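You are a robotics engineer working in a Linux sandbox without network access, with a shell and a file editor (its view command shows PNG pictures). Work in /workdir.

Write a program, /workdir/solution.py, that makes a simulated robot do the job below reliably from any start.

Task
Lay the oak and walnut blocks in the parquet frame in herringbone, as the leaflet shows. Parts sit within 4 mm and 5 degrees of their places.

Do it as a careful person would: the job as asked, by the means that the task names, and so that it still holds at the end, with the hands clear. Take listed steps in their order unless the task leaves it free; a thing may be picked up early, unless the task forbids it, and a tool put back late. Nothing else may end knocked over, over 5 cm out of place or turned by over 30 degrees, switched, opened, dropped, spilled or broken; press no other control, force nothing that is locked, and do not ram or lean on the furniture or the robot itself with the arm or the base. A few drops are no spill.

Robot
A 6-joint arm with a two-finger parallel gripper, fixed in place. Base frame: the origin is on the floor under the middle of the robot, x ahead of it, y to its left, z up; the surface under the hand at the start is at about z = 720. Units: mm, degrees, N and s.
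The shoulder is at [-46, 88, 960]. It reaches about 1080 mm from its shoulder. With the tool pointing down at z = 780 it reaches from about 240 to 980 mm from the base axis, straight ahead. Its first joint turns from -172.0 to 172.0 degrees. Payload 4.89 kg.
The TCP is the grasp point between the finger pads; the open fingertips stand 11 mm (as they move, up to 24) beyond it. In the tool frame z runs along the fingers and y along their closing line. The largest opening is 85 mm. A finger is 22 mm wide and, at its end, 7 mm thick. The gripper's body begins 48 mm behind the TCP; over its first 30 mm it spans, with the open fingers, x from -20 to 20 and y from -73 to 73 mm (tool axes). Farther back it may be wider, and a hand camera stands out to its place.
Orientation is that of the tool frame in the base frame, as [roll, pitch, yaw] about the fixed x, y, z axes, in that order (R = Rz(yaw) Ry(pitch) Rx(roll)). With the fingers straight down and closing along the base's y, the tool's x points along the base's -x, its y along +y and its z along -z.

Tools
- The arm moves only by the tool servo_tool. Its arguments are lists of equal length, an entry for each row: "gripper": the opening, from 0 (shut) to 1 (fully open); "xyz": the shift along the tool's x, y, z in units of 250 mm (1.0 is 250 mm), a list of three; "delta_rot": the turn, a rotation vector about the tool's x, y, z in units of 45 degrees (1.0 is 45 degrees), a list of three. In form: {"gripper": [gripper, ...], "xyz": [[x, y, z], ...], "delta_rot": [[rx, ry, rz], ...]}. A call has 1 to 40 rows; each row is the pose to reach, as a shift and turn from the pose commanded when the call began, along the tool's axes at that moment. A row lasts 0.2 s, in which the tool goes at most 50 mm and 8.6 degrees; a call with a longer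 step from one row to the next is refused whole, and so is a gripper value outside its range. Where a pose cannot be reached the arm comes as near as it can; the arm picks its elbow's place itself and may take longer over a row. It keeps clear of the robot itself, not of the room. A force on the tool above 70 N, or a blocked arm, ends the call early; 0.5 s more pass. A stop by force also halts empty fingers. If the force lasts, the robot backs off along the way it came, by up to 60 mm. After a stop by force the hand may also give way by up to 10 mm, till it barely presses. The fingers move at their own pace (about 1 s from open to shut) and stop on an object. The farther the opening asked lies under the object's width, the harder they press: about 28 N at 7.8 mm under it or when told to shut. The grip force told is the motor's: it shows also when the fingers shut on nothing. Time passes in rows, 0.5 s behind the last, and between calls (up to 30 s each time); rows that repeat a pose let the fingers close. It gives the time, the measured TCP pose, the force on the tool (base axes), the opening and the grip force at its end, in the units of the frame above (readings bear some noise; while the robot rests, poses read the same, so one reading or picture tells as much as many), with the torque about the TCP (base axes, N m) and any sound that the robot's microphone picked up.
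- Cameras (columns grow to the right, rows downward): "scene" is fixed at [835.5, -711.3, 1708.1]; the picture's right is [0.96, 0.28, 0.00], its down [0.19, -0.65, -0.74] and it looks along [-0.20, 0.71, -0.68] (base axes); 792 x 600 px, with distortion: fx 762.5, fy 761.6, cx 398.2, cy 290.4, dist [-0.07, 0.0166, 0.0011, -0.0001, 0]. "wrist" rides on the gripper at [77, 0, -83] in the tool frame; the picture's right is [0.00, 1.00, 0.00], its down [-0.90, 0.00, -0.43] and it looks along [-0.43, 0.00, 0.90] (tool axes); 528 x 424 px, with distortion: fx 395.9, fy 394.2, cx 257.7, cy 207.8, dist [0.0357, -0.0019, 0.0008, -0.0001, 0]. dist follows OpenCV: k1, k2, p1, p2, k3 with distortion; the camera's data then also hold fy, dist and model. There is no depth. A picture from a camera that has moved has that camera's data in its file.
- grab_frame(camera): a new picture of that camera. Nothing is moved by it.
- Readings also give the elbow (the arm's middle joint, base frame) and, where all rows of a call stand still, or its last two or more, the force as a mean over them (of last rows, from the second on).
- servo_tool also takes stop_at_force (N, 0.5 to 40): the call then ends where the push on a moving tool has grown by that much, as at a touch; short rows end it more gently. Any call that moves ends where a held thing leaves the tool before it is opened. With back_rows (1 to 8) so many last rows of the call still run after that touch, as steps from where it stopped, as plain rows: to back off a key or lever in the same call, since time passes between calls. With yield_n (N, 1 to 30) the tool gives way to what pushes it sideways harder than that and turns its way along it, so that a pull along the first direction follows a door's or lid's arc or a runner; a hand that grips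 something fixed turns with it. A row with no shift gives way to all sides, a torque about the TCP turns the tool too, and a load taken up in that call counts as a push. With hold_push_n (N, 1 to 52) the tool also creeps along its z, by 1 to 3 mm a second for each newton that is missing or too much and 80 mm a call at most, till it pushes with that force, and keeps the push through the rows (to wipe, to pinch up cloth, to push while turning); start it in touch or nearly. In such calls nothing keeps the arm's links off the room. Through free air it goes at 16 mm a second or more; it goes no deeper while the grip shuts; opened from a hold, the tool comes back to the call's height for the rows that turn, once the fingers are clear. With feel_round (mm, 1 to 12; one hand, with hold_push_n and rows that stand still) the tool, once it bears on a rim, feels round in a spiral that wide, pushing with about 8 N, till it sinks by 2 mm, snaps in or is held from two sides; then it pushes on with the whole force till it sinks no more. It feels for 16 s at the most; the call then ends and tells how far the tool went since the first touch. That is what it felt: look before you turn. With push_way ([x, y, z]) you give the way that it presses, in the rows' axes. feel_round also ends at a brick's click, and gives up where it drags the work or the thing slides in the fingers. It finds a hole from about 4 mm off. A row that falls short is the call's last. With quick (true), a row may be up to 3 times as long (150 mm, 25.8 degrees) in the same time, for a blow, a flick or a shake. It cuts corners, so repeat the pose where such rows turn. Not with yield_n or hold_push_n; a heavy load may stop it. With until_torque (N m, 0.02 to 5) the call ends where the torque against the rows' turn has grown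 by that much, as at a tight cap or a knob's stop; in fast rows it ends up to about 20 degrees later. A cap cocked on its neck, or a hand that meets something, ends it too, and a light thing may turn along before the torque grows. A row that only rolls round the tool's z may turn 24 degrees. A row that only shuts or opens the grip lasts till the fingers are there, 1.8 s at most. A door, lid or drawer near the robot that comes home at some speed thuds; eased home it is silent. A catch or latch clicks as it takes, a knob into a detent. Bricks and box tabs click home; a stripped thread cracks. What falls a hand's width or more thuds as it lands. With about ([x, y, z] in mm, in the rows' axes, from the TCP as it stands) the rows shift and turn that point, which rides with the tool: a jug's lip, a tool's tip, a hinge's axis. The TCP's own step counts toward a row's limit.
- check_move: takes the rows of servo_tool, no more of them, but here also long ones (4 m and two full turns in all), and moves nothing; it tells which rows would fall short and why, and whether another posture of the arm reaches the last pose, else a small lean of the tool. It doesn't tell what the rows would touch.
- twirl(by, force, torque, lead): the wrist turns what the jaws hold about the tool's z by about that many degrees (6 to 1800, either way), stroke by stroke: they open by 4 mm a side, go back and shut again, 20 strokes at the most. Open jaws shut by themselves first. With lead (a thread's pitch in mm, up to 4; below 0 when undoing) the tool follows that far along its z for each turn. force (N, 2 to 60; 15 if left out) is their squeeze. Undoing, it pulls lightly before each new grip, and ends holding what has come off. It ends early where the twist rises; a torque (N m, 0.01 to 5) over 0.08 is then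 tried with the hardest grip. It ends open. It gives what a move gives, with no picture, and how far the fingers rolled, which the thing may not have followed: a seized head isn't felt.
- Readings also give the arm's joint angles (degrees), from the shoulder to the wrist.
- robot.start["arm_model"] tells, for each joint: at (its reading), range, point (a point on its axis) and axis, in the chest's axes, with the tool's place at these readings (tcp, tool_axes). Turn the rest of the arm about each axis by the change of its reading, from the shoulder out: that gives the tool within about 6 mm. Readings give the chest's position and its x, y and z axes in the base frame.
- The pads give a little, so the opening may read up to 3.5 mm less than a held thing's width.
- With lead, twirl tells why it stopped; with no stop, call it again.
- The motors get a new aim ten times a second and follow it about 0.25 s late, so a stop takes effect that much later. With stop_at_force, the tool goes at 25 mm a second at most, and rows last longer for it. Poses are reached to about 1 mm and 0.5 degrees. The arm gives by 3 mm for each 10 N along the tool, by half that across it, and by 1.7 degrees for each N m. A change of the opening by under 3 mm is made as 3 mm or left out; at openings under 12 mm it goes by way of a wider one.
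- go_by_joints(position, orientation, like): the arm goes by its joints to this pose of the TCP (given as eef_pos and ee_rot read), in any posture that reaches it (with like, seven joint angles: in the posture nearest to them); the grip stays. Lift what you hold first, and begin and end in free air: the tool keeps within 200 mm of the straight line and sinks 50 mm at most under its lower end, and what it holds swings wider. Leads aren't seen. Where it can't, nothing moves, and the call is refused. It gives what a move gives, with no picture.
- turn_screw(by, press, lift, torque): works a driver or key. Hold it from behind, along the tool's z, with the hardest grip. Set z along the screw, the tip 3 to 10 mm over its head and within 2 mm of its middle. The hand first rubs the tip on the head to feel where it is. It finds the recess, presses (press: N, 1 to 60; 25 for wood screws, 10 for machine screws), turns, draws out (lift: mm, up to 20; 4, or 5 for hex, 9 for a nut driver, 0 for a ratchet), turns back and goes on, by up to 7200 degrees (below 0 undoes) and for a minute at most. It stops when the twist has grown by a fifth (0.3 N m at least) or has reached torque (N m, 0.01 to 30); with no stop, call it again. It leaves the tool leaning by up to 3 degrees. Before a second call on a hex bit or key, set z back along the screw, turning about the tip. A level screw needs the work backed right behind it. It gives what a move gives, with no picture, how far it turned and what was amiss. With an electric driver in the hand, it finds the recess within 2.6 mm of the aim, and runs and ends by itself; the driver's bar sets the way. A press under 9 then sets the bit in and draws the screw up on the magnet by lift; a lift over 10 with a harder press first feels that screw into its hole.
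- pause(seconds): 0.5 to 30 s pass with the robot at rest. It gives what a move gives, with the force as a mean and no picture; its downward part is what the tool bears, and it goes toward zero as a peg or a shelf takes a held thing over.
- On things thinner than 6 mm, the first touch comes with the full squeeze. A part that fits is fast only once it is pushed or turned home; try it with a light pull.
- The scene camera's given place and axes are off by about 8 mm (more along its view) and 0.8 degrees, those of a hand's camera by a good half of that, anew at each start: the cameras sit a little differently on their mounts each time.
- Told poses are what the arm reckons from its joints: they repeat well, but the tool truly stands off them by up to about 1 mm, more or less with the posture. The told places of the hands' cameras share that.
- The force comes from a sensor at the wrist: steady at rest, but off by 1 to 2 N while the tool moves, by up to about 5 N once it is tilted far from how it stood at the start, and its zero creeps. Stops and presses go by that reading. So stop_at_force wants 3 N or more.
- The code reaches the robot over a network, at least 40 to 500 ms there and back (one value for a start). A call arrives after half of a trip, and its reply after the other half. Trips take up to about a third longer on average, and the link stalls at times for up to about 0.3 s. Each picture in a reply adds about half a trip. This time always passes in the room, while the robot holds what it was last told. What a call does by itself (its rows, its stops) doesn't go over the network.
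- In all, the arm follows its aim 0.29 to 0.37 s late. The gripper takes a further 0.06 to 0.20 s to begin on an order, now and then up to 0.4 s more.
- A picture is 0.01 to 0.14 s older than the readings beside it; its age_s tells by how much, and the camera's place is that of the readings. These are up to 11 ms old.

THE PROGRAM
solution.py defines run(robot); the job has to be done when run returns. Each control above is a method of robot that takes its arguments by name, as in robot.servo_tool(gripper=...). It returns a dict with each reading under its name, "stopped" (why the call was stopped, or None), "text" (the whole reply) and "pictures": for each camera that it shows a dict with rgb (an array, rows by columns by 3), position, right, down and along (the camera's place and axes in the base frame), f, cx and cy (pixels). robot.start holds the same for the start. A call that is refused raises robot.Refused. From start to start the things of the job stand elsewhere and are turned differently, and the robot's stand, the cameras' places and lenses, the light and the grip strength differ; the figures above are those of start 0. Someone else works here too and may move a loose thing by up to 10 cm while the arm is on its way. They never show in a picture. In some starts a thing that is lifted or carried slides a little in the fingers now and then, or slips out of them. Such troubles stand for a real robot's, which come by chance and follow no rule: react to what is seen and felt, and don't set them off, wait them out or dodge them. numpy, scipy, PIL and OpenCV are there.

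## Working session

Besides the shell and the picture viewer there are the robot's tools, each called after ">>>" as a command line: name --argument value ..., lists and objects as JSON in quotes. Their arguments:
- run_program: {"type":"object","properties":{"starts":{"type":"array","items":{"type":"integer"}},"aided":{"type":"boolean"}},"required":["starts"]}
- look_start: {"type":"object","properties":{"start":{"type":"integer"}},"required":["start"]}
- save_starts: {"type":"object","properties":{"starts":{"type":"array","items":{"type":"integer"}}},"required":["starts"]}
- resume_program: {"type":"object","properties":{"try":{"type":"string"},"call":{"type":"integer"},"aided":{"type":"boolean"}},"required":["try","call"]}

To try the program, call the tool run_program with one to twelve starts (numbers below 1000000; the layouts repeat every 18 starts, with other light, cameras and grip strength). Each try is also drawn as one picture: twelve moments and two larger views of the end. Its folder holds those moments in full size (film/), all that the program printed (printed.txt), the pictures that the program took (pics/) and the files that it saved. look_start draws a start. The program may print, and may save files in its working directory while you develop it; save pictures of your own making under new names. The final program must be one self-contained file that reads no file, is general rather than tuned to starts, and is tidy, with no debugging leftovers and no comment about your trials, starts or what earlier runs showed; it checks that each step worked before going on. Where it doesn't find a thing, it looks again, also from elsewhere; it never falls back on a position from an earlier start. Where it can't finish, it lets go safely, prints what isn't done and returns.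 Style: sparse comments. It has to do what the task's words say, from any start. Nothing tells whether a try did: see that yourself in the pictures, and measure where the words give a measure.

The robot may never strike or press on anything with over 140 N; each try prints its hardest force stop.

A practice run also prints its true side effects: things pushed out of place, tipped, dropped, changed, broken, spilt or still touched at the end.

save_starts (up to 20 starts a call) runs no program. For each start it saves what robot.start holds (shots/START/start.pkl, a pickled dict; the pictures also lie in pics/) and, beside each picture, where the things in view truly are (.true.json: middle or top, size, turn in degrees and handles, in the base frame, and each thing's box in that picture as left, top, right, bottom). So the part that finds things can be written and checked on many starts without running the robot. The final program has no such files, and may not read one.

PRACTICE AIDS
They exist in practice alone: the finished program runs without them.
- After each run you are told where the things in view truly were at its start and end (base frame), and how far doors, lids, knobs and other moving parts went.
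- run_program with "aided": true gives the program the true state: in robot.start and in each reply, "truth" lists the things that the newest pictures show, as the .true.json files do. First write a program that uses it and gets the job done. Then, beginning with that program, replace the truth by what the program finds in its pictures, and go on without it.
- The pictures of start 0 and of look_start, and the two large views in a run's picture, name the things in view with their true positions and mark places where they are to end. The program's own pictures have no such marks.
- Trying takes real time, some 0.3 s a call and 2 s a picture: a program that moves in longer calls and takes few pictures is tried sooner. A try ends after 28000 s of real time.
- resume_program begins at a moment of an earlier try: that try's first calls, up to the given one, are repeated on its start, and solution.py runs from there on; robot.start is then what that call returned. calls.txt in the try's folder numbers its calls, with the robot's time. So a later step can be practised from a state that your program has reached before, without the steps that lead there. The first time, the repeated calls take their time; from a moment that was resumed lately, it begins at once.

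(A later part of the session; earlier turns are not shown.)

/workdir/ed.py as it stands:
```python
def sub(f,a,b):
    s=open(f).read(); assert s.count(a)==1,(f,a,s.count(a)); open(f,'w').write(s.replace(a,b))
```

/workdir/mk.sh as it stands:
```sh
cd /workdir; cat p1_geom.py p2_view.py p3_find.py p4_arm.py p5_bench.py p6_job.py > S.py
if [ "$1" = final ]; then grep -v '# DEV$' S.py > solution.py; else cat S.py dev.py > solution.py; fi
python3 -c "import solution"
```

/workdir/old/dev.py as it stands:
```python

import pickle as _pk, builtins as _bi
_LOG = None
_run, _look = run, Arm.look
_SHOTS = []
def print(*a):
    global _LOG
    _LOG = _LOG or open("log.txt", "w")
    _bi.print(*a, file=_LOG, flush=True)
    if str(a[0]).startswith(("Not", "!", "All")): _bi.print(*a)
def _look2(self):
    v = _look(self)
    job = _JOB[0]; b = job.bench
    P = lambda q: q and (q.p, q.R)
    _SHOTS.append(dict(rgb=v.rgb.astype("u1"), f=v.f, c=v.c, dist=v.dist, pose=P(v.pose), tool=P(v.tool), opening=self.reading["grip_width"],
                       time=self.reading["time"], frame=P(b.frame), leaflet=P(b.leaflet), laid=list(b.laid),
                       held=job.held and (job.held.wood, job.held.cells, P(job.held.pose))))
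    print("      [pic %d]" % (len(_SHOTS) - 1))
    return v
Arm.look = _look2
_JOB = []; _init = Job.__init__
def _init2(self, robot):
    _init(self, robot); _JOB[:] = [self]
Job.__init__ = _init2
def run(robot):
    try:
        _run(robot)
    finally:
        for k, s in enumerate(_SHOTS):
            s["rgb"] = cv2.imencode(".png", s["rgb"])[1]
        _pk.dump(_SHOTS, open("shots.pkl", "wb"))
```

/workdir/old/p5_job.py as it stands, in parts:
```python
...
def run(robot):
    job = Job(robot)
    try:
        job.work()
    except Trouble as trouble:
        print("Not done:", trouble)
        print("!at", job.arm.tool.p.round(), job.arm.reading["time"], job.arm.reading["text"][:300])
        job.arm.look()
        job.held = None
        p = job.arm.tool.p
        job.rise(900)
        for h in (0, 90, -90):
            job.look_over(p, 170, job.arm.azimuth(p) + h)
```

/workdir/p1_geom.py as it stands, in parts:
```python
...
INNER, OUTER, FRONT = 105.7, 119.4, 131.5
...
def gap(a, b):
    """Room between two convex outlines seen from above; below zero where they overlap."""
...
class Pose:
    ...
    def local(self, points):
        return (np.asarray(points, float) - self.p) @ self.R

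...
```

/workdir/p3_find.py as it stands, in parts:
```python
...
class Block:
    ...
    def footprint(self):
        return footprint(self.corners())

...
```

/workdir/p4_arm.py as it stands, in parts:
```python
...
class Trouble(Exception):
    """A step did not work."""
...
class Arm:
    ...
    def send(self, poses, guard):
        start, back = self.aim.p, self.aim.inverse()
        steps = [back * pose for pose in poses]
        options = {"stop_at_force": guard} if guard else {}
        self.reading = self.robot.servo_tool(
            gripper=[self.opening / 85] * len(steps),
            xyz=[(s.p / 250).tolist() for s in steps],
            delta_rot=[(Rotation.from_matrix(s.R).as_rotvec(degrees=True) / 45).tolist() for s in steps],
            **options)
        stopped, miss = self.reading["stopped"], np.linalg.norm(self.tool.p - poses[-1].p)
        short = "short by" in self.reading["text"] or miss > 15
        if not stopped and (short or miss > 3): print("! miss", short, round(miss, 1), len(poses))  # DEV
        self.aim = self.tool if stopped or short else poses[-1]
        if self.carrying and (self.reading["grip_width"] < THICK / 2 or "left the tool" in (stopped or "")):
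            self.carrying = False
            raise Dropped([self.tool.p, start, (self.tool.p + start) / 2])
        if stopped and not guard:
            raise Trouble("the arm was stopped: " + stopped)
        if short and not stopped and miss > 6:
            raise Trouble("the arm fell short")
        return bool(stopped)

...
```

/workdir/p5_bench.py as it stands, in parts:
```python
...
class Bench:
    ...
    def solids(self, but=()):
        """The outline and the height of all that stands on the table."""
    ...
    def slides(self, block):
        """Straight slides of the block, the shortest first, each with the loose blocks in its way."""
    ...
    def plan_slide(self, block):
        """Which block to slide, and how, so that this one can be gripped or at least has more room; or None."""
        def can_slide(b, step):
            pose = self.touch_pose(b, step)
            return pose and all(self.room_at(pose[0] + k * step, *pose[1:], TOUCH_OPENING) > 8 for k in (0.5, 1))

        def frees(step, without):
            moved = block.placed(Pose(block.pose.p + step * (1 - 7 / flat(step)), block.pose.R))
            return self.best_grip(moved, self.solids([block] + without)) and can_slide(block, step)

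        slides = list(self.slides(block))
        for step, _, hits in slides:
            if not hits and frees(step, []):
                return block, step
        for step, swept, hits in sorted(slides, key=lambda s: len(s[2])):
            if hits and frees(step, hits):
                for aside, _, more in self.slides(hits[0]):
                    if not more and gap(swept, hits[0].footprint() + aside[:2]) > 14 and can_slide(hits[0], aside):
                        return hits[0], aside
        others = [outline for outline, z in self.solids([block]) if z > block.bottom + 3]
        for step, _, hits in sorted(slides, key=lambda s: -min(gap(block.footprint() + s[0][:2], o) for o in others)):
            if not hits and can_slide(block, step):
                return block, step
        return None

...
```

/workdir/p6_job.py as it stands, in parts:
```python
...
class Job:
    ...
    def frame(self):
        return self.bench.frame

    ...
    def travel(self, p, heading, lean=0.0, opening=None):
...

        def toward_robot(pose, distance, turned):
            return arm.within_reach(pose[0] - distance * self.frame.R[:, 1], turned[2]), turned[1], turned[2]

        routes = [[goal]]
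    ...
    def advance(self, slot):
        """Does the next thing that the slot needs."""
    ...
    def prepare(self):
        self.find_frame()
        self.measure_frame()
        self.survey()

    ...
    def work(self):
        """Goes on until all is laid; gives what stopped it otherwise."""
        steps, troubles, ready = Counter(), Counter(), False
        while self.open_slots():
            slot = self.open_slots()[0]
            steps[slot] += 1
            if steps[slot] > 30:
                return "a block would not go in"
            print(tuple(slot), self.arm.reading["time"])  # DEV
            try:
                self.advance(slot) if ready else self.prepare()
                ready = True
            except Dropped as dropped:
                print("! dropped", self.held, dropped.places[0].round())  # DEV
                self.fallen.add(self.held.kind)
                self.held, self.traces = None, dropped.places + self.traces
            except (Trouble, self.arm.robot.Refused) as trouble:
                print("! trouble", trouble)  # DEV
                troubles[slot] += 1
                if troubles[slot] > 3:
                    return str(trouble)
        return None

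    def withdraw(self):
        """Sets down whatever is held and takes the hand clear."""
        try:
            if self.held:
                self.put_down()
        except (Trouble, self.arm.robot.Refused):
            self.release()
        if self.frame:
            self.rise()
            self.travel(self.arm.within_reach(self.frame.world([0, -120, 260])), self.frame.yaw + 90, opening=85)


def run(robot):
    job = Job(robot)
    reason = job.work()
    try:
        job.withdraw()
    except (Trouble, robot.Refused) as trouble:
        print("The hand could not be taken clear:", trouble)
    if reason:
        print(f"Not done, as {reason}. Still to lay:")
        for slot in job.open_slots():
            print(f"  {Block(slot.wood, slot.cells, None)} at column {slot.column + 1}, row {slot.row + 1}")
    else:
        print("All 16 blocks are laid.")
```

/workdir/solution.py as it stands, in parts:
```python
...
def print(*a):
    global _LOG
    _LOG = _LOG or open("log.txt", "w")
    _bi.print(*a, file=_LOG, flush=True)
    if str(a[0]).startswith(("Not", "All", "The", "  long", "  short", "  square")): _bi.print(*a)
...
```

```bash
cd /workdir && bash mk.sh final && wc solution.py && awk 'length>120{print FILENAME": "FNR": "length}' solution.py; grep -nE "print|DEV|pickle|open\(|truth" solution.py; python3 - <<'E'
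import ast,re,collections
src=open('/workdir/solution.py').read(); t=ast.parse(src)
words=collections.Counter(re.findall(r'[A-Za-z_]\w*',src))
for n in ast.walk(t):
    if isinstance(n,(ast.FunctionDef,ast.ClassDef)) and words[n.name]<2: print('unused def',n.name)
    if isinstance(n,ast.FunctionDef):
        st={x.id for x in ast.walk(n) if isinstance(x,ast.Name) and isinstance(x.ctx,ast.Store)}|{a.arg for a in n.args.args}
        ld={x.id for x in ast.walk(n) if isinstance(x,ast.Name) and isinstance(x.ctx,ast.Load)}
        u=st-ld-{'_','self'}
        if u: print('unused local',n.name,u)
    if isinstance(n,ast.Attribute) and isinstance(n.ctx,ast.Store) and words[n.attr]<2: print('attr',n.attr)
for n in t.body:
    if isinstance(n,ast.Assign):
        for x in ast.walk(n):
            if isinstance(x,ast.Name) and isinstance(x.ctx,ast.Store) and words[x.id]<2: print('unused const',x.id)
print(re.findall(r'\n\n\n\n',src).__len__(), [m.start() for m in re.finditer(r' +\n',src)])
for m in re.finditer(r'[^\n]\n\n(def |class |# ---)',src): print('one blank before', src[m.end()-5:m.end()+30].split('\n')[0])
E
grep -n "#" solution.py
```

```text
 1646  9798 79903 solution.py
95:def footprint(points):
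442:    def footprint(self):
443:        return footprint(self.corners())
875:        return [(footprint(box), box[:, 2].max()) for box in boxes]
906:        strays = [b.footprint() for b in self.loose if self.astray(b)]
907:        found = [b for b in found if self.on_bench(b.pose.p) and all(gap(b.footprint(), s) > -6 for s in strays)]
911:            if any(gap(old.footprint(), new.footprint()) < -6 for new in found):
918:        self.ground = footprint(np.vstack([self.ground, self.frame_box()[:, :2]] + [b.pose.p[:2] for b in found]))
973:        solids = [(outline, z) for outline, z in solids if gap(outline, block.footprint()) < 28]
1005:        shape = block.footprint()
1006:        things = [(b, b.footprint()) for b in self.loose if b is not block]
1014:                swept = footprint(np.vstack([shape, shape + step[:2]]))
1036:                    if not more and gap(swept, hits[0].footprint() + aside[:2]) > 14 and can_slide(hits[0], aside):
1039:        for step, _, hits in sorted(slides, key=lambda s: -min(gap(block.footprint() + s[0][:2], o) for o in others)):
1640:        print("The hand could not be taken clear:", trouble)
1642:        print(f"Not done, as {reason}. Still to lay:")
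1644:            print(f"  {Block(slot.wood, slot.cells, None)} at column {slot.column + 1}, row {slot.row + 1}")
1646:        print("All 16 blocks are laid.")
unused def run
unused def __mul__
unused def __repr__
0 []
one blank before 
one blank before lass View:
one blank before lass Trouble(Exception):
one blank before # ---------------------------------
one blank before lass Job:
12:FACE_BEVEL, UNDER_BEVEL = (0.7, 0.7), (1.3, 2.6)    # width and height
14:# The frame, about the middle of its floor: x to the right, y away from the label.
20:GRIP_DEPTH = 7.0    # shallow, so that the fingertips stay above the neighbouring blocks
21:GRIP_ROOM = 9.0     # by which the open fingers are wider than the block
23:CRUISE = 92.0       # the TCP's least height over the table while it travels
24:ROLL_LEANS = (40.0, -50.0)  # from one to the other, the hand gives a block a quarter turn
25:PLAYS = (4.5, 10.0, 18.0)   # a block comes down this far from its place and is then slid home
27:# wood, first column, first row (from the far left corner), length in cells
40:# ---------------------------------------------------------------- geometry
90:# Points within a box, as weights of its corners.
147:# ---------------------------------------------------------------- pictures
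530:    # Only where a block stands is there wood in the picture at every height.
677:# ---------------------------------------------------------------- the arm
811:# ---------------------------------------------------------------- the bench
814:# tips: where the fingertips go; plain: the block can be laid straight from this grip
831:        self.patches = []   # where wood showed but no whole block
832:        self.bumps = []     # grips on the way to which the fingers met something
1077:# ---------------------------------------------------------------- the job
1083:        self.held = None    # the block in the fingers, with its pose in the tool's axes
1084:        self.grain = 0      # the bearing of its grain from its own x
1085:        self.plain = False  # whether it can be laid straight from this grip
1086:        self.traces = []    # where to look for blocks that were lost from sight
1087:        self.fallen = set()  # the kinds of which a block has fallen and may lie upside down
1088:        self.undersides = []  # how clearly the bevel showed each time that the block in hand was turned over
1089:        self.doubts = []    # finds that the pictures bear out only in part
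1090:        self.blanks = []    # where a block seemed to be but the fingers found none
1166:    # ------------------------------------------------------------ getting to know the bench
1230:    # ------------------------------------------------------------ finding a block
1242:            # From one side alone, a block that stands on its edge can pass for a flat one.
1305:    # ------------------------------------------------------------ moving a block about
1426:    # ------------------------------------------------------------ laying it
1452:        # In doubt it is turned over, and the two faces are compared.
1499:        # First between the rim's height and that of the laid blocks, then below the rim.
1569:    # ------------------------------------------------------------ the whole
```

```bash
cd /workdir && ls runs/022_start158/film; ls runs/022_start158/pics | tail -8; ls runs/008_start3/pics | tail -4; find runs/022_start158 runs/008_start3 -name "*true*" | head -3; cat runs/022_start158/printed.txt | cut -c1-200
```

```text
00_0s.png
01_43s.png
02_77s.png
03_136s.png
04_197s.png
05_310s.png
06_433s.png
07_630s.png
08_743s.png
09_916s.png
10_1073s.png
11_1204s.png
682_wrist.json
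682_wrist.png
684_wrist.json
684_wrist.png
700_wrist.json
700_wrist.png
702_scene.json
702_scene.png
392_wrist.json
392_wrist.png
405_wrist.json
405_wrist.png
All 16 blocks are laid.
time 1203.9 creep [-0.4  0.2] 0.03
worst xy, z, yaw, tilt [2.7 0.  0.1 0. ]
```

```bash
cd /workdir && python3 - <<'E'
from ed import sub
# refusals become troubles in one place
sub('p4_arm.py','''        self.reading = self.robot.servo_tool(
            gripper=[self.opening / 85] * len(steps),
            xyz=[(s.p / 250).tolist() for s in steps],
            delta_rot=[(Rotation.from_matrix(s.R).as_rotvec(degrees=True) / 45).tolist() for s in steps],
            **options)
''','''        try:
            self.reading = self.robot.servo_tool(
                gripper=[self.opening / 85] * len(steps),
                xyz=[(s.p / 250).tolist() for s in steps],
                delta_rot=[(Rotation.from_matrix(s.R).as_rotvec(degrees=True) / 45).tolist() for s in steps],
                **options)
        except self.robot.Refused as refusal:
            raise Trouble(f"a move was refused: {refusal}") from refusal
''')
sub('p6_job.py','except (Trouble, self.arm.robot.Refused) as trouble:','except (Trouble, ValueError) as trouble:')
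sub('p6_job.py','        except (Trouble, self.arm.robot.Refused):\n','        except Trouble:\n')
sub('p6_job.py','except (Trouble, robot.Refused) as trouble:','except Trouble as trouble:')
sub('p6_job.py','''        def toward_robot(pose, distance, turned):
''','''        def toward_robot(pose, distance, turned):
            distance = min(distance, max(0, self.frame.local(pose[0])[1] + FRONT))
''')
sub('p5_bench.py','''        others = [outline for outline, z in self.solids([block]) if z > block.bottom + 3]
        for step, _, hits in sorted(slides, key=lambda s: -min(gap(block.footprint() + s[0][:2], o) for o in others)):
''','''        others = [outline for outline, z in self.solids([block]) if z > block.bottom + 3]
        slides.sort(key=lambda s: -min((gap(block.footprint() + s[0][:2], o) for o in others), default=0))
        for step, _, hits in slides:
''')
sub('p6_job.py','''            try:
                self.advance(slot) if ready else self.prepare()
                ready = True
''','''            try:
                if ready:
                    self.advance(slot)
                else:
                    self.prepare()
                    ready = True
''')
sub('p6_job.py','''        self.held = None    # the block in the fingers, with its pose in the tool's axes
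        self.grain = 0      # the bearing of its grain from its own x
        self.plain = False  # whether it can be laid straight from this grip
        self.traces = []    # where to look for blocks that were lost from sight
        self.fallen = set()  # the kinds of which a block has fallen and may lie upside down
        self.undersides = []  # how clearly the bevel showed each time that the block in hand was turned over
        self.doubts = []    # finds that the pictures bear out only in part
        self.blanks = []    # where a block seemed to be but the fingers found none
''','''        self.held = None        # the block in the fingers, with its pose in the tool's axes
        self.grain = 0          # the bearing of its grain from its own x
        self.plain = False      # whether it can be laid straight from this grip
        self.undersides = []    # how clearly its bevel showed each time that it was turned over
        self.fallen = set()     # the kinds of which a block has fallen and may lie upside down
        self.traces = []        # where to look for blocks that were lost from sight
        self.doubts = []        # finds that the pictures bear out only in part
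        self.blanks = []        # where a block seemed to be but the fingers found none
''')
sub('p1_geom.py','''GRIP_DEPTH = 7.0    # shallow, so that the fingertips stay above the neighbouring blocks
GRIP_ROOM = 9.0     # by which the open fingers are wider than the block
TOUCH_OPENING = 14.0
CRUISE = 92.0       # the TCP's''','''GRIP_DEPTH = 7.0            # shallow, so that the fingertips stay above the neighbouring blocks
GRIP_ROOM = 9.0             # by which the open fingers are wider than the block
TOUCH_OPENING = 14.0
CRUISE = 92.0               # the TCP's''')
for f in ('p2_view.py','p3_find.py','p4_arm.py','p5_bench.py','p6_job.py'):
    s=open(f).read().strip('\n'); open(f,'w').write('\n\n'+s+'\n')
s=open('p1_geom.py').read().rstrip('\n'); open('p1_geom.py','w').write(s+'\n')
E
bash mk.sh final; grep -n -B3 -A2 -E "^# ----|^def search" solution.py | head -60; grep -n -A12 "def lean" solution.py; awk 'length>120' solution.py
```

```text
37-]
38-
39-
40:# ---------------------------------------------------------------- geometry
41-
42-def turn(axis, degrees):
--
144-    return Pose(picture["position"], u @ vt)
145-
146-
147:# ---------------------------------------------------------------- pictures
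148-
149-class View:
--
262-    return poses[order[-1]], float(score), float(yellow[order[-1]] - yellow[order[-2]])
263-
264-
265:def search(score, spread, count=3000):
266-    """The unknowns, within their spread about zero, that score best."""
267-    random = np.random.default_rng(0)
--
674-    return slid(frame, x + expected), strength
675-
676-
677:# ---------------------------------------------------------------- the arm
678-
679-class Trouble(Exception):
--
811-        return View(picture, camera_pose(picture))
812-
813-
814:# ---------------------------------------------------------------- the bench
815-
816-Slot = namedtuple("Slot", "wood column row cells")
--
1079-        raise Trouble("there is no free spot on the table")
1080-
1081-
1082:# ---------------------------------------------------------------- the job
1083-
1084-class Job:
718:    def lean(self):
719-        return float(np.degrees(np.arcsin(self.aim.R[:, 2] @ way(self.heading))))
720-
721-    def azimuth(self, p):
722-        """The heading of the arm's own plane when it reaches for p."""
723-        d = np.asarray(p) - self.hub
724-        return bearing(d) - np.degrees(np.arcsin(min(1.0, self.offset / flat(d))))
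725-
726-    def reaches(self, p, heading=None, lean=0.0):
727-        heading = self.azimuth(p) if heading is None else heading
728-        along = tool_axes(heading, lean)[:, 2]
729-        wrist = np.asarray(p) - self.hand * along
730-        azimuth = self.azimuth(wrist)
```

```bash
cd /workdir && cp solution.py final_v1.py && md5sum solution.py
```

```text
ac1c440e6809fc6a47e8e71eeeab01a3  solution.py
```

>>> run_program --starts '[1008,1009,1010,1011,1012,1013,1014,1015,1016,1017,1018,1019]'

```text
start 1008: the program ran to its end; ended at 1048 s after 586 calls; force stops 0; side effects: none; picture: runs/023_start1008/film.png
truly, at the start (base frame, mm): short oak block middle [433.0, 412.0, 730.0], turned 143.0 degrees; square oak block middle [320.0, 630.0, 730.0], turned -88.0 degrees; long walnut block middle [747.0, 106.0, 730.0], turned -48.0 degrees; long walnut block middle [830.0, -1.0, 730.0], turned 49.0 degrees; long walnut block middle [762.0, 185.0, 730.0], turned -60.0 degrees; short walnut block middle [710.0, 18.0, 730.0], turned -52.0 degrees; square walnut block middle [981.0, 264.0, 730.0], turned 141.0 degrees; square oak block middle [617.0, 561.0, 730.0], turned 83.0 degrees; short oak block middle [504.0, 621.0, 730.0], turned -116.0 degrees; long oak block middle [261.0, 489.0, 730.0], turned -58.0 degrees; long oak block middle [519.0, 733.0, 730.0], turned -50.0 degrees; long oak block middle [711.0, 437.0, 730.0], turned 129.0 degrees; long oak block middle [529.0, 492.0, 730.0], turned -153.0 degrees; square walnut block middle [828.0, 351.0, 730.0], turned -51.0 degrees; short walnut block middle [928.0, 146.0, 730.0], turned -48.0 degrees; long walnut block middle [821.0, 259.0, 730.0], turned -40.0 degrees
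truly, at the end (base frame, mm): short oak block middle [612.0, 429.0, 750.0], turned 135.0 degrees; square oak block middle [723.0, 319.0, 750.0], turned 135.0 degrees; long walnut block middle [624.0, 368.0, 750.0], turned 45.0 degrees; long walnut block middle [624.0, 220.0, 750.0], turned 45.0 degrees; long walnut block middle [526.0, 368.0, 750.0], turned 45.0 degrees; short walnut block middle [661.0, 355.0, 750.0], turned 45.0 degrees; square walnut block middle [550.0, 244.0, 750.0], turned 45.0 degrees; square oak block middle [575.0, 417.0, 750.0], turned 135.0 degrees; short oak block middle [686.0, 306.0, 750.0], turned 135.0 degrees; long oak block middle [550.0, 294.0, 750.0], turned 135.0 degrees; long oak block middle [500.0, 293.0, 750.0], turned 135.0 degrees; long oak block middle [649.0, 294.0, 750.0], turned 135.0 degrees; long oak block middle [600.0, 294.0, 750.0], turned 135.0 degrees; square walnut block middle [698.0, 343.0, 750.0], turned -135.0 degrees; short walnut block middle [587.0, 232.0, 750.0], turned 45.0 degrees; long walnut block middle [575.0, 368.0, 750.0], turned 45.0 degrees
All 16 blocks are laid.

start 1009: the program ran to its end; ended at 783 s after 444 calls; force stops 0; side effects: none; picture: runs/023_start1009/film.png
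truly, at the start (base frame, mm): short oak block middle [258.0, 692.0, 730.0], turned -63.0 degrees; square oak block middle [399.0, 635.0, 730.0], turned 45.0 degrees; long walnut block middle [701.0, 258.0, 730.0], turned 46.0 degrees; long walnut block middle [805.0, 216.0, 730.0], turned 143.0 degrees; long walnut block middle [850.0, 358.0, 730.0], turned -50.0 degrees; short walnut block middle [928.0, 272.0, 730.0], turned -74.0 degrees; square walnut block middle [912.0, 438.0, 730.0], turned 86.0 degrees; square oak block middle [403.0, 718.0, 730.0], turned 32.0 degrees; short oak block middle [318.0, 550.0, 730.0], turned 166.0 degrees; long oak block middle [433.0, 526.0, 730.0], turned 55.0 degrees; long oak block middle [621.0, 680.0, 730.0], turned -23.0 degrees; long oak block middle [503.0, 844.0, 730.0], turned -155.0 degrees; long oak block middle [486.0, 670.0, 730.0], turned 84.0 degrees; square walnut block middle [597.0, 226.0, 730.0], turned 40.0 degrees; short walnut block middle [887.0, 148.0, 730.0], turned -40.0 degrees; long walnut block middle [836.0, 65.0, 730.0], turned 160.0 degrees
truly, at the end (base frame, mm): short oak block middle [721.0, 413.0, 750.0], turned 135.0 degrees; square oak block middle [610.0, 524.0, 750.0], turned -45.0 degrees; long walnut block middle [610.0, 474.0, 750.0], turned 45.0 degrees; long walnut block middle [561.0, 474.0, 750.0], turned -135.0 degrees; long walnut block middle [660.0, 474.0, 750.0], turned 45.0 degrees; short walnut block middle [696.0, 462.0, 750.0], turned 45.0 degrees; square walnut block middle [585.0, 350.0, 750.0], turned 45.0 degrees; square oak block middle [759.0, 424.0, 750.0], turned -45.0 degrees; short oak block middle [647.0, 536.0, 750.0], turned 135.0 degrees; long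 oak block middle [684.0, 400.0, 750.0], turned -45.0 degrees; long oak block middle [635.0, 400.0, 750.0], turned -45.0 degrees; long oak block middle [536.0, 400.0, 750.0], turned 135.0 degrees; long oak block middle [586.0, 400.0, 750.0], turned -45.0 degrees; square walnut block middle [733.0, 450.0, 750.0], turned 45.0 degrees; short walnut block middle [623.0, 339.0, 750.0], turned 45.0 degrees; long walnut block middle [660.0, 326.0, 750.0], turned -135.0 degrees
All 16 blocks are laid.

start 1010: the program ran to its end; ended at 876 s after 444 calls; force stops 0; side effects: none; picture: runs/023_start1010/film.png
truly, at the start (base frame, mm): short oak block middle [212.0, 647.0, 730.0], turned -42.0 degrees; square oak block middle [629.0, 814.0, 730.0], turned 12.0 degrees; long walnut block middle [709.0, 209.0, 730.0], turned -34.0 degrees; long walnut block middle [859.0, 167.0, 730.0], turned -79.0 degrees; long walnut block middle [726.0, 95.0, 730.0], turned -47.0 degrees; short walnut block middle [819.0, 35.0, 730.0], turned 100.0 degrees; square walnut block middle [612.0, 207.0, 730.0], turned -25.0 degrees; square oak block middle [653.0, 637.0, 730.0], turned -50.0 degrees; short oak block middle [345.0, 529.0, 730.0], turned -141.0 degrees; long oak block middle [431.0, 443.0, 730.0], turned 49.0 degrees; long oak block middle [499.0, 579.0, 730.0], turned -40.0 degrees; long oak block middle [338.0, 751.0, 730.0], turned -158.0 degrees; long oak block middle [546.0, 665.0, 730.0], turned -29.0 degrees; square walnut block middle [851.0, 463.0, 730.0], turned -153.0 degrees; short walnut block middle [953.0, 223.0, 730.0], turned 146.0 degrees; long walnut block middle [897.0, 331.0, 730.0], turned -101.0 degrees
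truly, at the end (base frame, mm): short oak block middle [721.0, 413.0, 750.0], turned 135.0 degrees; square oak block middle [759.0, 424.0, 750.0], turned -45.0 degrees; long walnut block middle [610.0, 474.0, 750.0], turned 45.0 degrees; long walnut block middle [561.0, 474.0, 750.0], turned 45.0 degrees; long walnut block middle [660.0, 326.0, 750.0], turned 45.0 degrees; short walnut block middle [622.0, 338.0, 750.0], turned -135.0 degrees; square walnut block middle [733.0, 449.0, 750.0], turned -135.0 degrees; square oak block middle [610.0, 523.0, 750.0], turned -45.0 degrees; short oak block middle [647.0, 535.0, 750.0], turned 135.0 degrees; long oak block middle [685.0, 400.0, 750.0], turned -45.0 degrees; long oak block middle [635.0, 400.0, 750.0], turned -45.0 degrees; long oak block middle [536.0, 399.0, 750.0], turned 135.0 degrees; long oak block middle [585.0, 400.0, 750.0], turned -45.0 degrees; square walnut block middle [586.0, 350.0, 750.0], turned -135.0 degrees; short walnut block middle [696.0, 462.0, 750.0], turned -135.0 degrees; long walnut block middle [659.0, 474.0, 750.0], turned -135.0 degrees
All 16 blocks are laid.

start 1011: the program ran to its end; ended at 980 s after 517 calls; force stops 0; side effects: none; picture: runs/023_start1011/film.png
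truly, at the start (base frame, mm): short oak block middle [244.0, 563.0, 730.0], turned 34.0 degrees; square oak block middle [215.0, 686.0, 730.0], turned -39.0 degrees; long walnut block middle [594.0, 155.0, 730.0], turned -56.0 degrees; long walnut block middle [921.0, 245.0, 730.0], turned 156.0 degrees; long walnut block middle [686.0, 228.0, 730.0], turned -40.0 degrees; short walnut block middle [669.0, 23.0, 730.0], turned 62.0 degrees; square walnut block middle [834.0, 391.0, 730.0], turned -85.0 degrees; short oak block middle [185.0, 609.0, 730.0], turned -141.0 degrees; long oak block middle [276.0, 420.0, 730.0], turned -38.0 degrees; long oak block middle [361.0, 503.0, 730.0], turned -74.0 degrees; long oak block middle [411.0, 685.0, 730.0], turned -67.0 degrees; long oak block middle [396.0, 578.0, 730.0], turned -47.0 degrees; square walnut block middle [782.0, 46.0, 730.0], turned 87.0 degrees; short walnut block middle [835.0, 157.0, 730.0], turned 41.0 degrees; long walnut block middle [766.0, 297.0, 730.0], turned -152.0 degrees; parquet frame middle [489.0, 348.0, 736.0], turned -45.0 degrees
truly, at the end (base frame, mm): short oak block middle [506.0, 466.0, 750.0], turned -45.0 degrees; square oak block middle [618.0, 354.0, 750.0], turned -45.0 degrees; long walnut block middle [469.0, 404.0, 750.0], turned 45.0 degrees; long walnut block middle [518.0, 256.0, 750.0], turned -135.0 degrees; long walnut block middle [518.0, 404.0, 750.0], turned 45.0 degrees; short walnut block middle [555.0, 392.0, 750.0], turned 45.0 degrees; square walnut block middle [593.0, 379.0, 750.0], turned 45.0 degrees; square oak block middle [469.0, 453.0, 750.0], turned 135.0 degrees; short oak block middle [580.0, 343.0, 750.0], turned 135.0 degrees; long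 oak block middle [493.0, 330.0, 750.0], turned 135.0 degrees; long oak block middle [543.0, 330.0, 750.0], turned 135.0 degrees; long oak block middle [395.0, 330.0, 750.0], turned 135.0 degrees; long oak block middle [444.0, 330.0, 750.0], turned 135.0 degrees; square walnut block middle [444.0, 280.0, 750.0], turned 45.0 degrees; short walnut block middle [481.0, 268.0, 750.0], turned 45.0 degrees; long walnut block middle [420.0, 404.0, 750.0], turned -135.0 degrees
All 16 blocks are laid.

start 1012: the program ran to its end; ended at 940 s after 463 calls; force stops 0; side effects: none; picture: runs/023_start1012/film.png
truly, at the start (base frame, mm): short oak block middle [257.0, 546.0, 730.0], turned 80.0 degrees; square oak block middle [444.0, 571.0, 730.0], turned -31.0 degrees; long walnut block middle [576.0, 100.0, 730.0], turned -51.0 degrees; long walnut block middle [610.0, 167.0, 730.0], turned -45.0 degrees; long walnut block middle [736.0, 327.0, 730.0], turned 47.0 degrees; short walnut block middle [731.0, 163.0, 730.0], turned -103.0 degrees; square walnut block middle [824.0, 132.0, 730.0], turned -170.0 degrees; square oak block middle [331.0, 488.0, 730.0], turned -136.0 degrees; short oak block middle [227.0, 721.0, 730.0], turned 22.0 degrees; long oak block middle [283.0, 414.0, 730.0], turned -14.0 degrees; long oak block middle [87.0, 585.0, 730.0], turned -32.0 degrees; long oak block middle [390.0, 523.0, 730.0], turned -38.0 degrees; long oak block middle [311.0, 623.0, 730.0], turned 147.0 degrees; square walnut block middle [612.0, 8.0, 730.0], turned 32.0 degrees; short walnut block middle [714.0, -8.0, 730.0], turned 68.0 degrees; long walnut block middle [806.0, 287.0, 730.0], turned 31.0 degrees
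truly, at the end (base frame, mm): short oak block middle [505.0, 466.0, 750.0], turned -45.0 degrees; square oak block middle [617.0, 355.0, 750.0], turned -45.0 degrees; long walnut block middle [419.0, 404.0, 750.0], turned 45.0 degrees; long walnut block middle [468.0, 404.0, 750.0], turned 45.0 degrees; long walnut block middle [518.0, 404.0, 750.0], turned 45.0 degrees; short walnut block middle [555.0, 392.0, 750.0], turned -135.0 degrees; square walnut block middle [443.0, 279.0, 750.0], turned -135.0 degrees; square oak block middle [468.0, 453.0, 750.0], turned 135.0 degrees; short oak block middle [580.0, 342.0, 750.0], turned -44.0 degrees; long oak block middle [493.0, 330.0, 750.0], turned -45.0 degrees; long oak block middle [395.0, 329.0, 750.0], turned 135.0 degrees; long oak block middle [543.0, 330.0, 750.0], turned -44.0 degrees; long oak block middle [444.0, 330.0, 750.0], turned 135.0 degrees; square walnut block middle [592.0, 380.0, 750.0], turned 45.0 degrees; short walnut block middle [481.0, 268.0, 750.0], turned 45.0 degrees; long walnut block middle [518.0, 256.0, 750.0], turned 46.0 degrees
All 16 blocks are laid.

start 1013: the program ran to its end; ended at 782 s after 397 calls; force stops 0; side effects: none; picture: runs/023_start1013/film.png
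truly, at the start (base frame, mm): short oak block middle [342.0, 329.0, 730.0], turned 149.0 degrees; square oak block middle [211.0, 491.0, 730.0], turned -102.0 degrees; long walnut block middle [750.0, 38.0, 730.0], turned 12.0 degrees; long walnut block middle [923.0, 187.0, 730.0], turned -149.0 degrees; long walnut block middle [624.0, 69.0, 730.0], turned 73.0 degrees; short walnut block middle [674.0, -59.0, 730.0], turned 112.0 degrees; square walnut block middle [811.0, 109.0, 730.0], turned 52.0 degrees; square oak block middle [316.0, 639.0, 730.0], turned -161.0 degrees; short oak block middle [279.0, 557.0, 730.0], turned 81.0 degrees; long oak block middle [502.0, 510.0, 730.0], turned -34.0 degrees; long oak block middle [253.0, 421.0, 730.0], turned -144.0 degrees; long oak block middle [383.0, 456.0, 730.0], turned -53.0 degrees; long oak block middle [444.0, 684.0, 730.0], turned -18.0 degrees; square walnut block middle [873.0, 11.0, 730.0], turned 130.0 degrees; short walnut block middle [826.0, -61.0, 730.0], turned 59.0 degrees; long walnut block middle [810.0, 214.0, 730.0], turned -47.0 degrees
truly, at the end (base frame, mm): short oak block middle [576.0, 395.0, 750.0], turned 135.0 degrees; square oak block middle [539.0, 383.0, 750.0], turned 135.0 degrees; long walnut block middle [490.0, 334.0, 750.0], turned 45.0 degrees; long walnut block middle [589.0, 185.0, 750.0], turned -136.0 degrees; long walnut block middle [539.0, 334.0, 750.0], turned 45.0 degrees; short walnut block middle [625.0, 322.0, 750.0], turned -135.0 degrees; square walnut block middle [662.0, 309.0, 750.0], turned 45.0 degrees; square oak block middle [688.0, 284.0, 750.0], turned 135.0 degrees; short oak block middle [650.0, 272.0, 750.0], turned -45.0 degrees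; long oak block middle [614.0, 260.0, 750.0], turned -45.0 degrees; long oak block middle [515.0, 260.0, 750.0], turned 135.0 degrees; long oak block middle [564.0, 260.0, 750.0], turned 135.0 degrees; long oak block middle [466.0, 260.0, 750.0], turned -45.0 degrees; square walnut block middle [514.0, 210.0, 750.0], turned -135.0 degrees; short walnut block middle [552.0, 198.0, 750.0], turned 45.0 degrees; long walnut block middle [589.0, 334.0, 750.0], turned 45.0 degrees
All 16 blocks are laid.

start 1014: the program ran to its end; ended at 820 s after 399 calls; force stops 0; side effects: none; picture: runs/023_start1014/film.png
truly, at the start (base frame, mm): short oak block middle [266.0, 560.0, 730.0], turned 128.0 degrees; square oak block middle [353.0, 532.0, 730.0], turned 152.0 degrees; long walnut block middle [663.0, 66.0, 730.0], turned 19.0 degrees; long walnut block middle [722.0, 145.0, 730.0], turned -51.0 degrees; long walnut block middle [792.0, 228.0, 730.0], turned 79.0 degrees; short walnut block middle [779.0, -58.0, 730.0], turned 172.0 degrees; square walnut block middle [906.0, 162.0, 730.0], turned 68.0 degrees; square oak block middle [609.0, 572.0, 730.0], turned 33.0 degrees; short oak block middle [596.0, 681.0, 730.0], turned 138.0 degrees; long oak block middle [393.0, 612.0, 730.0], turned -57.0 degrees; long oak block middle [428.0, 444.0, 730.0], turned -39.0 degrees; long oak block middle [519.0, 523.0, 730.0], turned -57.0 degrees; long oak block middle [382.0, 373.0, 730.0], turned -58.0 degrees; square walnut block middle [853.0, 289.0, 730.0], turned -135.0 degrees; short walnut block middle [844.0, 3.0, 730.0], turned -67.0 degrees; long walnut block middle [761.0, 384.0, 730.0], turned 131.0 degrees
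truly, at the end (base frame, mm): short oak block middle [686.0, 307.0, 750.0], turned -45.0 degrees; square oak block middle [723.0, 319.0, 750.0], turned 135.0 degrees; long walnut block middle [625.0, 219.0, 750.0], turned 46.0 degrees; long walnut block middle [624.0, 368.0, 750.0], turned 45.0 degrees; long walnut block middle [526.0, 368.0, 750.0], turned 45.0 degrees; short walnut block middle [587.0, 232.0, 750.0], turned -135.0 degrees; square walnut block middle [551.0, 245.0, 750.0], turned 45.0 degrees; square oak block middle [575.0, 418.0, 750.0], turned -45.0 degrees; short oak block middle [612.0, 430.0, 750.0], turned 135.0 degrees; long oak block middle [501.0, 294.0, 750.0], turned 135.0 degrees; long oak block middle [649.0, 294.0, 750.0], turned -45.0 degrees; long oak block middle [600.0, 294.0, 750.0], turned 135.0 degrees; long oak block middle [550.0, 294.0, 750.0], turned 135.0 degrees; square walnut block middle [698.0, 344.0, 750.0], turned -135.0 degrees; short walnut block middle [661.0, 356.0, 750.0], turned 45.0 degrees; long walnut block middle [575.0, 368.0, 750.0], turned -135.0 degrees
All 16 blocks are laid.

start 1015: the program ran to its end; ended at 991 s after 523 calls; force stops 0; side effects: none; picture: runs/023_start1015/film.png
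truly, at the start (base frame, mm): short oak block middle [244.0, 628.0, 730.0], turned 27.0 degrees; square oak block middle [635.0, 596.0, 730.0], turned -87.0 degrees; long walnut block middle [591.0, 166.0, 730.0], turned 140.0 degrees; long walnut block middle [670.0, 266.0, 730.0], turned -46.0 degrees; long walnut block middle [795.0, 433.0, 730.0], turned 113.0 degrees; short walnut block middle [739.0, 101.0, 730.0], turned -167.0 degrees; square walnut block middle [938.0, 395.0, 730.0], turned -160.0 degrees; square oak block middle [169.0, 692.0, 730.0], turned -33.0 degrees; short oak block middle [529.0, 868.0, 730.0], turned 169.0 degrees; long oak block middle [345.0, 541.0, 730.0], turned 32.0 degrees; long oak block middle [433.0, 698.0, 730.0], turned -38.0 degrees; square walnut block middle [579.0, 265.0, 730.0], turned -26.0 degrees; short walnut block middle [802.0, 218.0, 730.0], turned -7.0 degrees; long walnut block middle [755.0, 348.0, 730.0], turned -23.0 degrees; parquet frame middle [525.0, 454.0, 736.0], turned -45.0 degrees; spike ring middle [798.0, 13.0, 728.0], turned -112.0 degrees
truly, at the end (base frame, mm): short oak block middle [541.0, 571.0, 750.0], turned -45.0 degrees; square oak block middle [504.0, 559.0, 750.0], turned -45.0 degrees; long walnut block middle [554.0, 360.0, 750.0], turned -135.0 degrees; long walnut block middle [504.0, 510.0, 750.0], turned 45.0 degrees; long walnut block middle [455.0, 510.0, 750.0], turned -135.0 degrees; short walnut block middle [516.0, 374.0, 750.0], turned -135.0 degrees; square walnut block middle [479.0, 386.0, 750.0], turned -135.0 degrees; square oak block middle [652.0, 460.0, 750.0], turned -45.0 degrees; short oak block middle [615.0, 448.0, 750.0], turned 135.0 degrees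; long oak block middle [429.0, 434.0, 750.0], turned 135.0 degrees; long oak block middle [578.0, 436.0, 750.0], turned -45.0 degrees; long oak block middle [528.0, 436.0, 750.0], turned 135.0 degrees; long oak block middle [479.0, 435.0, 750.0], turned 135.0 degrees; square walnut block middle [627.0, 485.0, 750.0], turned 45.0 degrees; short walnut block middle [590.0, 497.0, 750.0], turned 45.0 degrees; long walnut block middle [553.0, 510.0, 750.0], turned 45.0 degrees
All 16 blocks are laid.

start 1016: the program ran to its end; ended at 1022 s after 500 calls; force stops 0; side effects: none; picture: runs/023_start1016/film.png
truly, at the start (base frame, mm): short oak block middle [518.0, 638.0, 730.0], turned -10.0 degrees; square oak block middle [619.0, 605.0, 730.0], turned 54.0 degrees; long walnut block middle [639.0, 185.0, 730.0], turned 103.0 degrees; long walnut block middle [741.0, 142.0, 730.0], turned -116.0 degrees; long walnut block middle [500.0, 247.0, 730.0], turned -39.0 degrees; short walnut block middle [715.0, 316.0, 730.0], turned 17.0 degrees; square walnut block middle [686.0, 70.0, 730.0], turned -42.0 degrees; square oak block middle [406.0, 566.0, 730.0], turned 140.0 degrees; short oak block middle [303.0, 622.0, 730.0], turned -43.0 degrees; long oak block middle [594.0, 716.0, 730.0], turned 37.0 degrees; long oak block middle [413.0, 852.0, 730.0], turned 29.0 degrees; long oak block middle [271.0, 780.0, 730.0], turned -118.0 degrees; long oak block middle [389.0, 358.0, 730.0], turned 131.0 degrees; square walnut block middle [790.0, 427.0, 730.0], turned 119.0 degrees; short walnut block middle [826.0, 343.0, 730.0], turned -7.0 degrees; long walnut block middle [909.0, 218.0, 730.0], turned 61.0 degrees
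truly, at the end (base frame, mm): short oak block middle [577.0, 536.0, 750.0], turned -45.0 degrees; square oak block middle [540.0, 523.0, 750.0], turned -45.0 degrees; long walnut block middle [589.0, 474.0, 750.0], turned -135.0 degrees; long walnut block middle [490.0, 474.0, 750.0], turned -135.0 degrees; long walnut block middle [539.0, 474.0, 750.0], turned 45.0 degrees; short walnut block middle [626.0, 462.0, 750.0], turned 45.0 degrees; square walnut block middle [515.0, 350.0, 750.0], turned 45.0 degrees; square oak block middle [687.0, 425.0, 750.0], turned 135.0 degrees; short oak block middle [651.0, 413.0, 750.0], turned 135.0 degrees; long oak block middle [564.0, 400.0, 750.0], turned -45.0 degrees; long oak block middle [515.0, 400.0, 750.0], turned -45.0 degrees; long oak block middle [466.0, 400.0, 750.0], turned 135.0 degrees; long oak block middle [614.0, 400.0, 750.0], turned 135.0 degrees; square walnut block middle [663.0, 450.0, 750.0], turned 45.0 degrees; short walnut block middle [552.0, 338.0, 750.0], turned 45.0 degrees; long walnut block middle [589.0, 326.0, 750.0], turned -135.0 degrees
All 16 blocks are laid.

start 1017: the program ran to its end; ended at 822 s after 408 calls; force stops 0; side effects: none; picture: runs/023_start1017/film.png
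truly, at the start (base frame, mm): short oak block middle [161.0, 568.0, 730.0], turned -173.0 degrees; square oak block middle [319.0, 747.0, 730.0], turned 163.0 degrees; long walnut block middle [658.0, 113.0, 730.0], turned -39.0 degrees; long walnut block middle [569.0, 106.0, 730.0], turned 145.0 degrees; long walnut block middle [729.0, 177.0, 730.0], turned -136.0 degrees; short walnut block middle [779.0, 273.0, 730.0], turned -18.0 degrees; square walnut block middle [864.0, 51.0, 730.0], turned -173.0 degrees; short oak block middle [348.0, 628.0, 730.0], turned 56.0 degrees; long oak block middle [353.0, 322.0, 730.0], turned -41.0 degrees; long oak block middle [371.0, 445.0, 730.0], turned 158.0 degrees; long oak block middle [470.0, 536.0, 730.0], turned -71.0 degrees; long oak block middle [486.0, 687.0, 730.0], turned -103.0 degrees; square walnut block middle [913.0, 252.0, 730.0], turned -123.0 degrees; short walnut block middle [873.0, 147.0, 730.0], turned -57.0 degrees; long walnut block middle [668.0, 12.0, 730.0], turned -36.0 degrees; parquet frame middle [560.0, 348.0, 736.0], turned -45.0 degrees
truly, at the end (base frame, mm): short oak block middle [651.0, 342.0, 750.0], turned -45.0 degrees; square oak block middle [688.0, 354.0, 750.0], turned 135.0 degrees; long walnut block middle [490.0, 403.0, 750.0], turned 45.0 degrees; long walnut block middle [589.0, 404.0, 750.0], turned -135.0 degrees; long walnut block middle [540.0, 404.0, 750.0], turned -135.0 degrees; short walnut block middle [626.0, 391.0, 750.0], turned 45.0 degrees; square walnut block middle [515.0, 280.0, 750.0], turned -135.0 degrees; square oak block middle [540.0, 453.0, 750.0], turned 135.0 degrees; short oak block middle [576.0, 465.0, 750.0], turned -45.0 degrees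; long oak block middle [564.0, 330.0, 750.0], turned -45.0 degrees; long oak block middle [515.0, 329.0, 750.0], turned 135.0 degrees; long oak block middle [614.0, 330.0, 750.0], turned 135.0 degrees; long oak block middle [466.0, 329.0, 750.0], turned 135.0 degrees; square walnut block middle [663.0, 379.0, 750.0], turned -135.0 degrees; short walnut block middle [552.0, 268.0, 750.0], turned 45.0 degrees; long walnut block middle [589.0, 256.0, 750.0], turned 45.0 degrees
All 16 blocks are laid.

start 1018: the program ran to its end; ended at 764 s after 460 calls; force stops 0; side effects: none; picture: runs/023_start1018/film.png
truly, at the start (base frame, mm): short oak block middle [204.0, 643.0, 730.0], turned -54.0 degrees; square oak block middle [531.0, 613.0, 730.0], turned -38.0 degrees; long walnut block middle [970.0, 294.0, 730.0], turned 139.0 degrees; long walnut block middle [720.0, 289.0, 730.0], turned -44.0 degrees; long walnut block middle [748.0, 185.0, 730.0], turned 57.0 degrees; short walnut block middle [896.0, 206.0, 730.0], turned 89.0 degrees; square walnut block middle [864.0, 362.0, 730.0], turned -166.0 degrees; square oak block middle [367.0, 603.0, 730.0], turned -24.0 degrees; short oak block middle [285.0, 683.0, 730.0], turned -35.0 degrees; long oak block middle [402.0, 535.0, 730.0], turned -154.0 degrees; long oak block middle [422.0, 688.0, 730.0], turned 118.0 degrees; long oak block middle [500.0, 804.0, 730.0], turned 12.0 degrees; long oak block middle [578.0, 718.0, 730.0], turned 144.0 degrees; square walnut block middle [789.0, 392.0, 730.0], turned -89.0 degrees; short walnut block middle [785.0, 87.0, 730.0], turned 170.0 degrees; long walnut block middle [731.0, 557.0, 730.0], turned 132.0 degrees
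truly, at the end (base frame, mm): short oak block middle [686.0, 448.0, 750.0], turned 135.0 degrees; square oak block middle [575.0, 559.0, 750.0], turned -45.0 degrees; long walnut block middle [933.0, 304.0, 730.0], turned 139.0 degrees; long walnut block middle [624.0, 509.0, 750.0], turned 45.0 degrees; long walnut block middle [526.0, 509.0, 750.0], turned 45.0 degrees; short walnut block middle [661.0, 497.0, 750.0], turned 45.0 degrees; square walnut block middle [549.0, 384.0, 750.0], turned -135.0 degrees; square oak block middle [723.0, 460.0, 750.0], turned -45.0 degrees; short oak block middle [612.0, 571.0, 750.0], turned 135.0 degrees; long oak block middle [649.0, 435.0, 750.0], turned 135.0 degrees; long oak block middle [550.0, 435.0, 750.0], turned -45.0 degrees; long oak block middle [500.0, 434.0, 750.0], turned -45.0 degrees; long oak block middle [600.0, 435.0, 750.0], turned 135.0 degrees; square walnut block middle [698.0, 485.0, 750.0], turned -135.0 degrees; short walnut block middle [588.0, 373.0, 750.0], turned -134.0 degrees; long walnut block middle [575.0, 509.0, 750.0], turned -135.0 degrees
Not done, as the frame was lost from sight. Still to lay:
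  long walnut block at column 6, row 4

start 1019: the program ran to its end; ended at 791 s after 426 calls; force stops 0; side effects: none; picture: runs/023_start1019/film.png
truly, at the start (base frame, mm): short oak block middle [301.0, 528.0, 730.0], turned 53.0 degrees; square oak block middle [363.0, 422.0, 730.0], turned 125.0 degrees; long walnut block middle [700.0, 140.0, 730.0], turned -46.0 degrees; long walnut block middle [995.0, 325.0, 730.0], turned -59.0 degrees; long walnut block middle [871.0, 283.0, 730.0], turned 150.0 degrees; short walnut block middle [802.0, 74.0, 730.0], turned -50.0 degrees; square walnut block middle [735.0, 16.0, 730.0], turned 13.0 degrees; square oak block middle [597.0, 558.0, 730.0], turned 43.0 degrees; short oak block middle [399.0, 580.0, 730.0], turned 146.0 degrees; long oak block middle [456.0, 480.0, 730.0], turned -59.0 degrees; long oak block middle [255.0, 601.0, 730.0], turned -125.0 degrees; long oak block middle [448.0, 684.0, 730.0], turned -159.0 degrees; long oak block middle [537.0, 654.0, 730.0], turned 53.0 degrees; square walnut block middle [851.0, 146.0, 730.0], turned -141.0 degrees; short walnut block middle [960.0, 170.0, 730.0], turned 98.0 degrees; long walnut block middle [777.0, 200.0, 730.0], turned 129.0 degrees
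truly, at the end (base frame, mm): short oak block middle [722.0, 341.0, 750.0], turned -45.0 degrees; square oak block middle [759.0, 353.0, 750.0], turned 135.0 degrees; long walnut block middle [659.0, 403.0, 750.0], turned 45.0 degrees; long walnut block middle [660.0, 255.0, 750.0], turned 45.0 degrees; long walnut block middle [561.0, 403.0, 750.0], turned -135.0 degrees; short walnut block middle [696.0, 391.0, 750.0], turned 45.0 degrees; square walnut block middle [585.0, 279.0, 750.0], turned 45.0 degrees; square oak block middle [610.0, 453.0, 750.0], turned -45.0 degrees; short oak block middle [647.0, 465.0, 750.0], turned 135.0 degrees; long oak block middle [684.0, 329.0, 750.0], turned 135.0 degrees; long oak block middle [535.0, 328.0, 750.0], turned 135.0 degrees; long oak block middle [585.0, 329.0, 750.0], turned 135.0 degrees; long oak block middle [635.0, 329.0, 750.0], turned -45.0 degrees; square walnut block middle [733.0, 379.0, 750.0], turned -135.0 degrees; short walnut block middle [623.0, 268.0, 750.0], turned -135.0 degrees; long walnut block middle [610.0, 403.0, 750.0], turned -135.0 degrees
All 16 blocks are laid.
```

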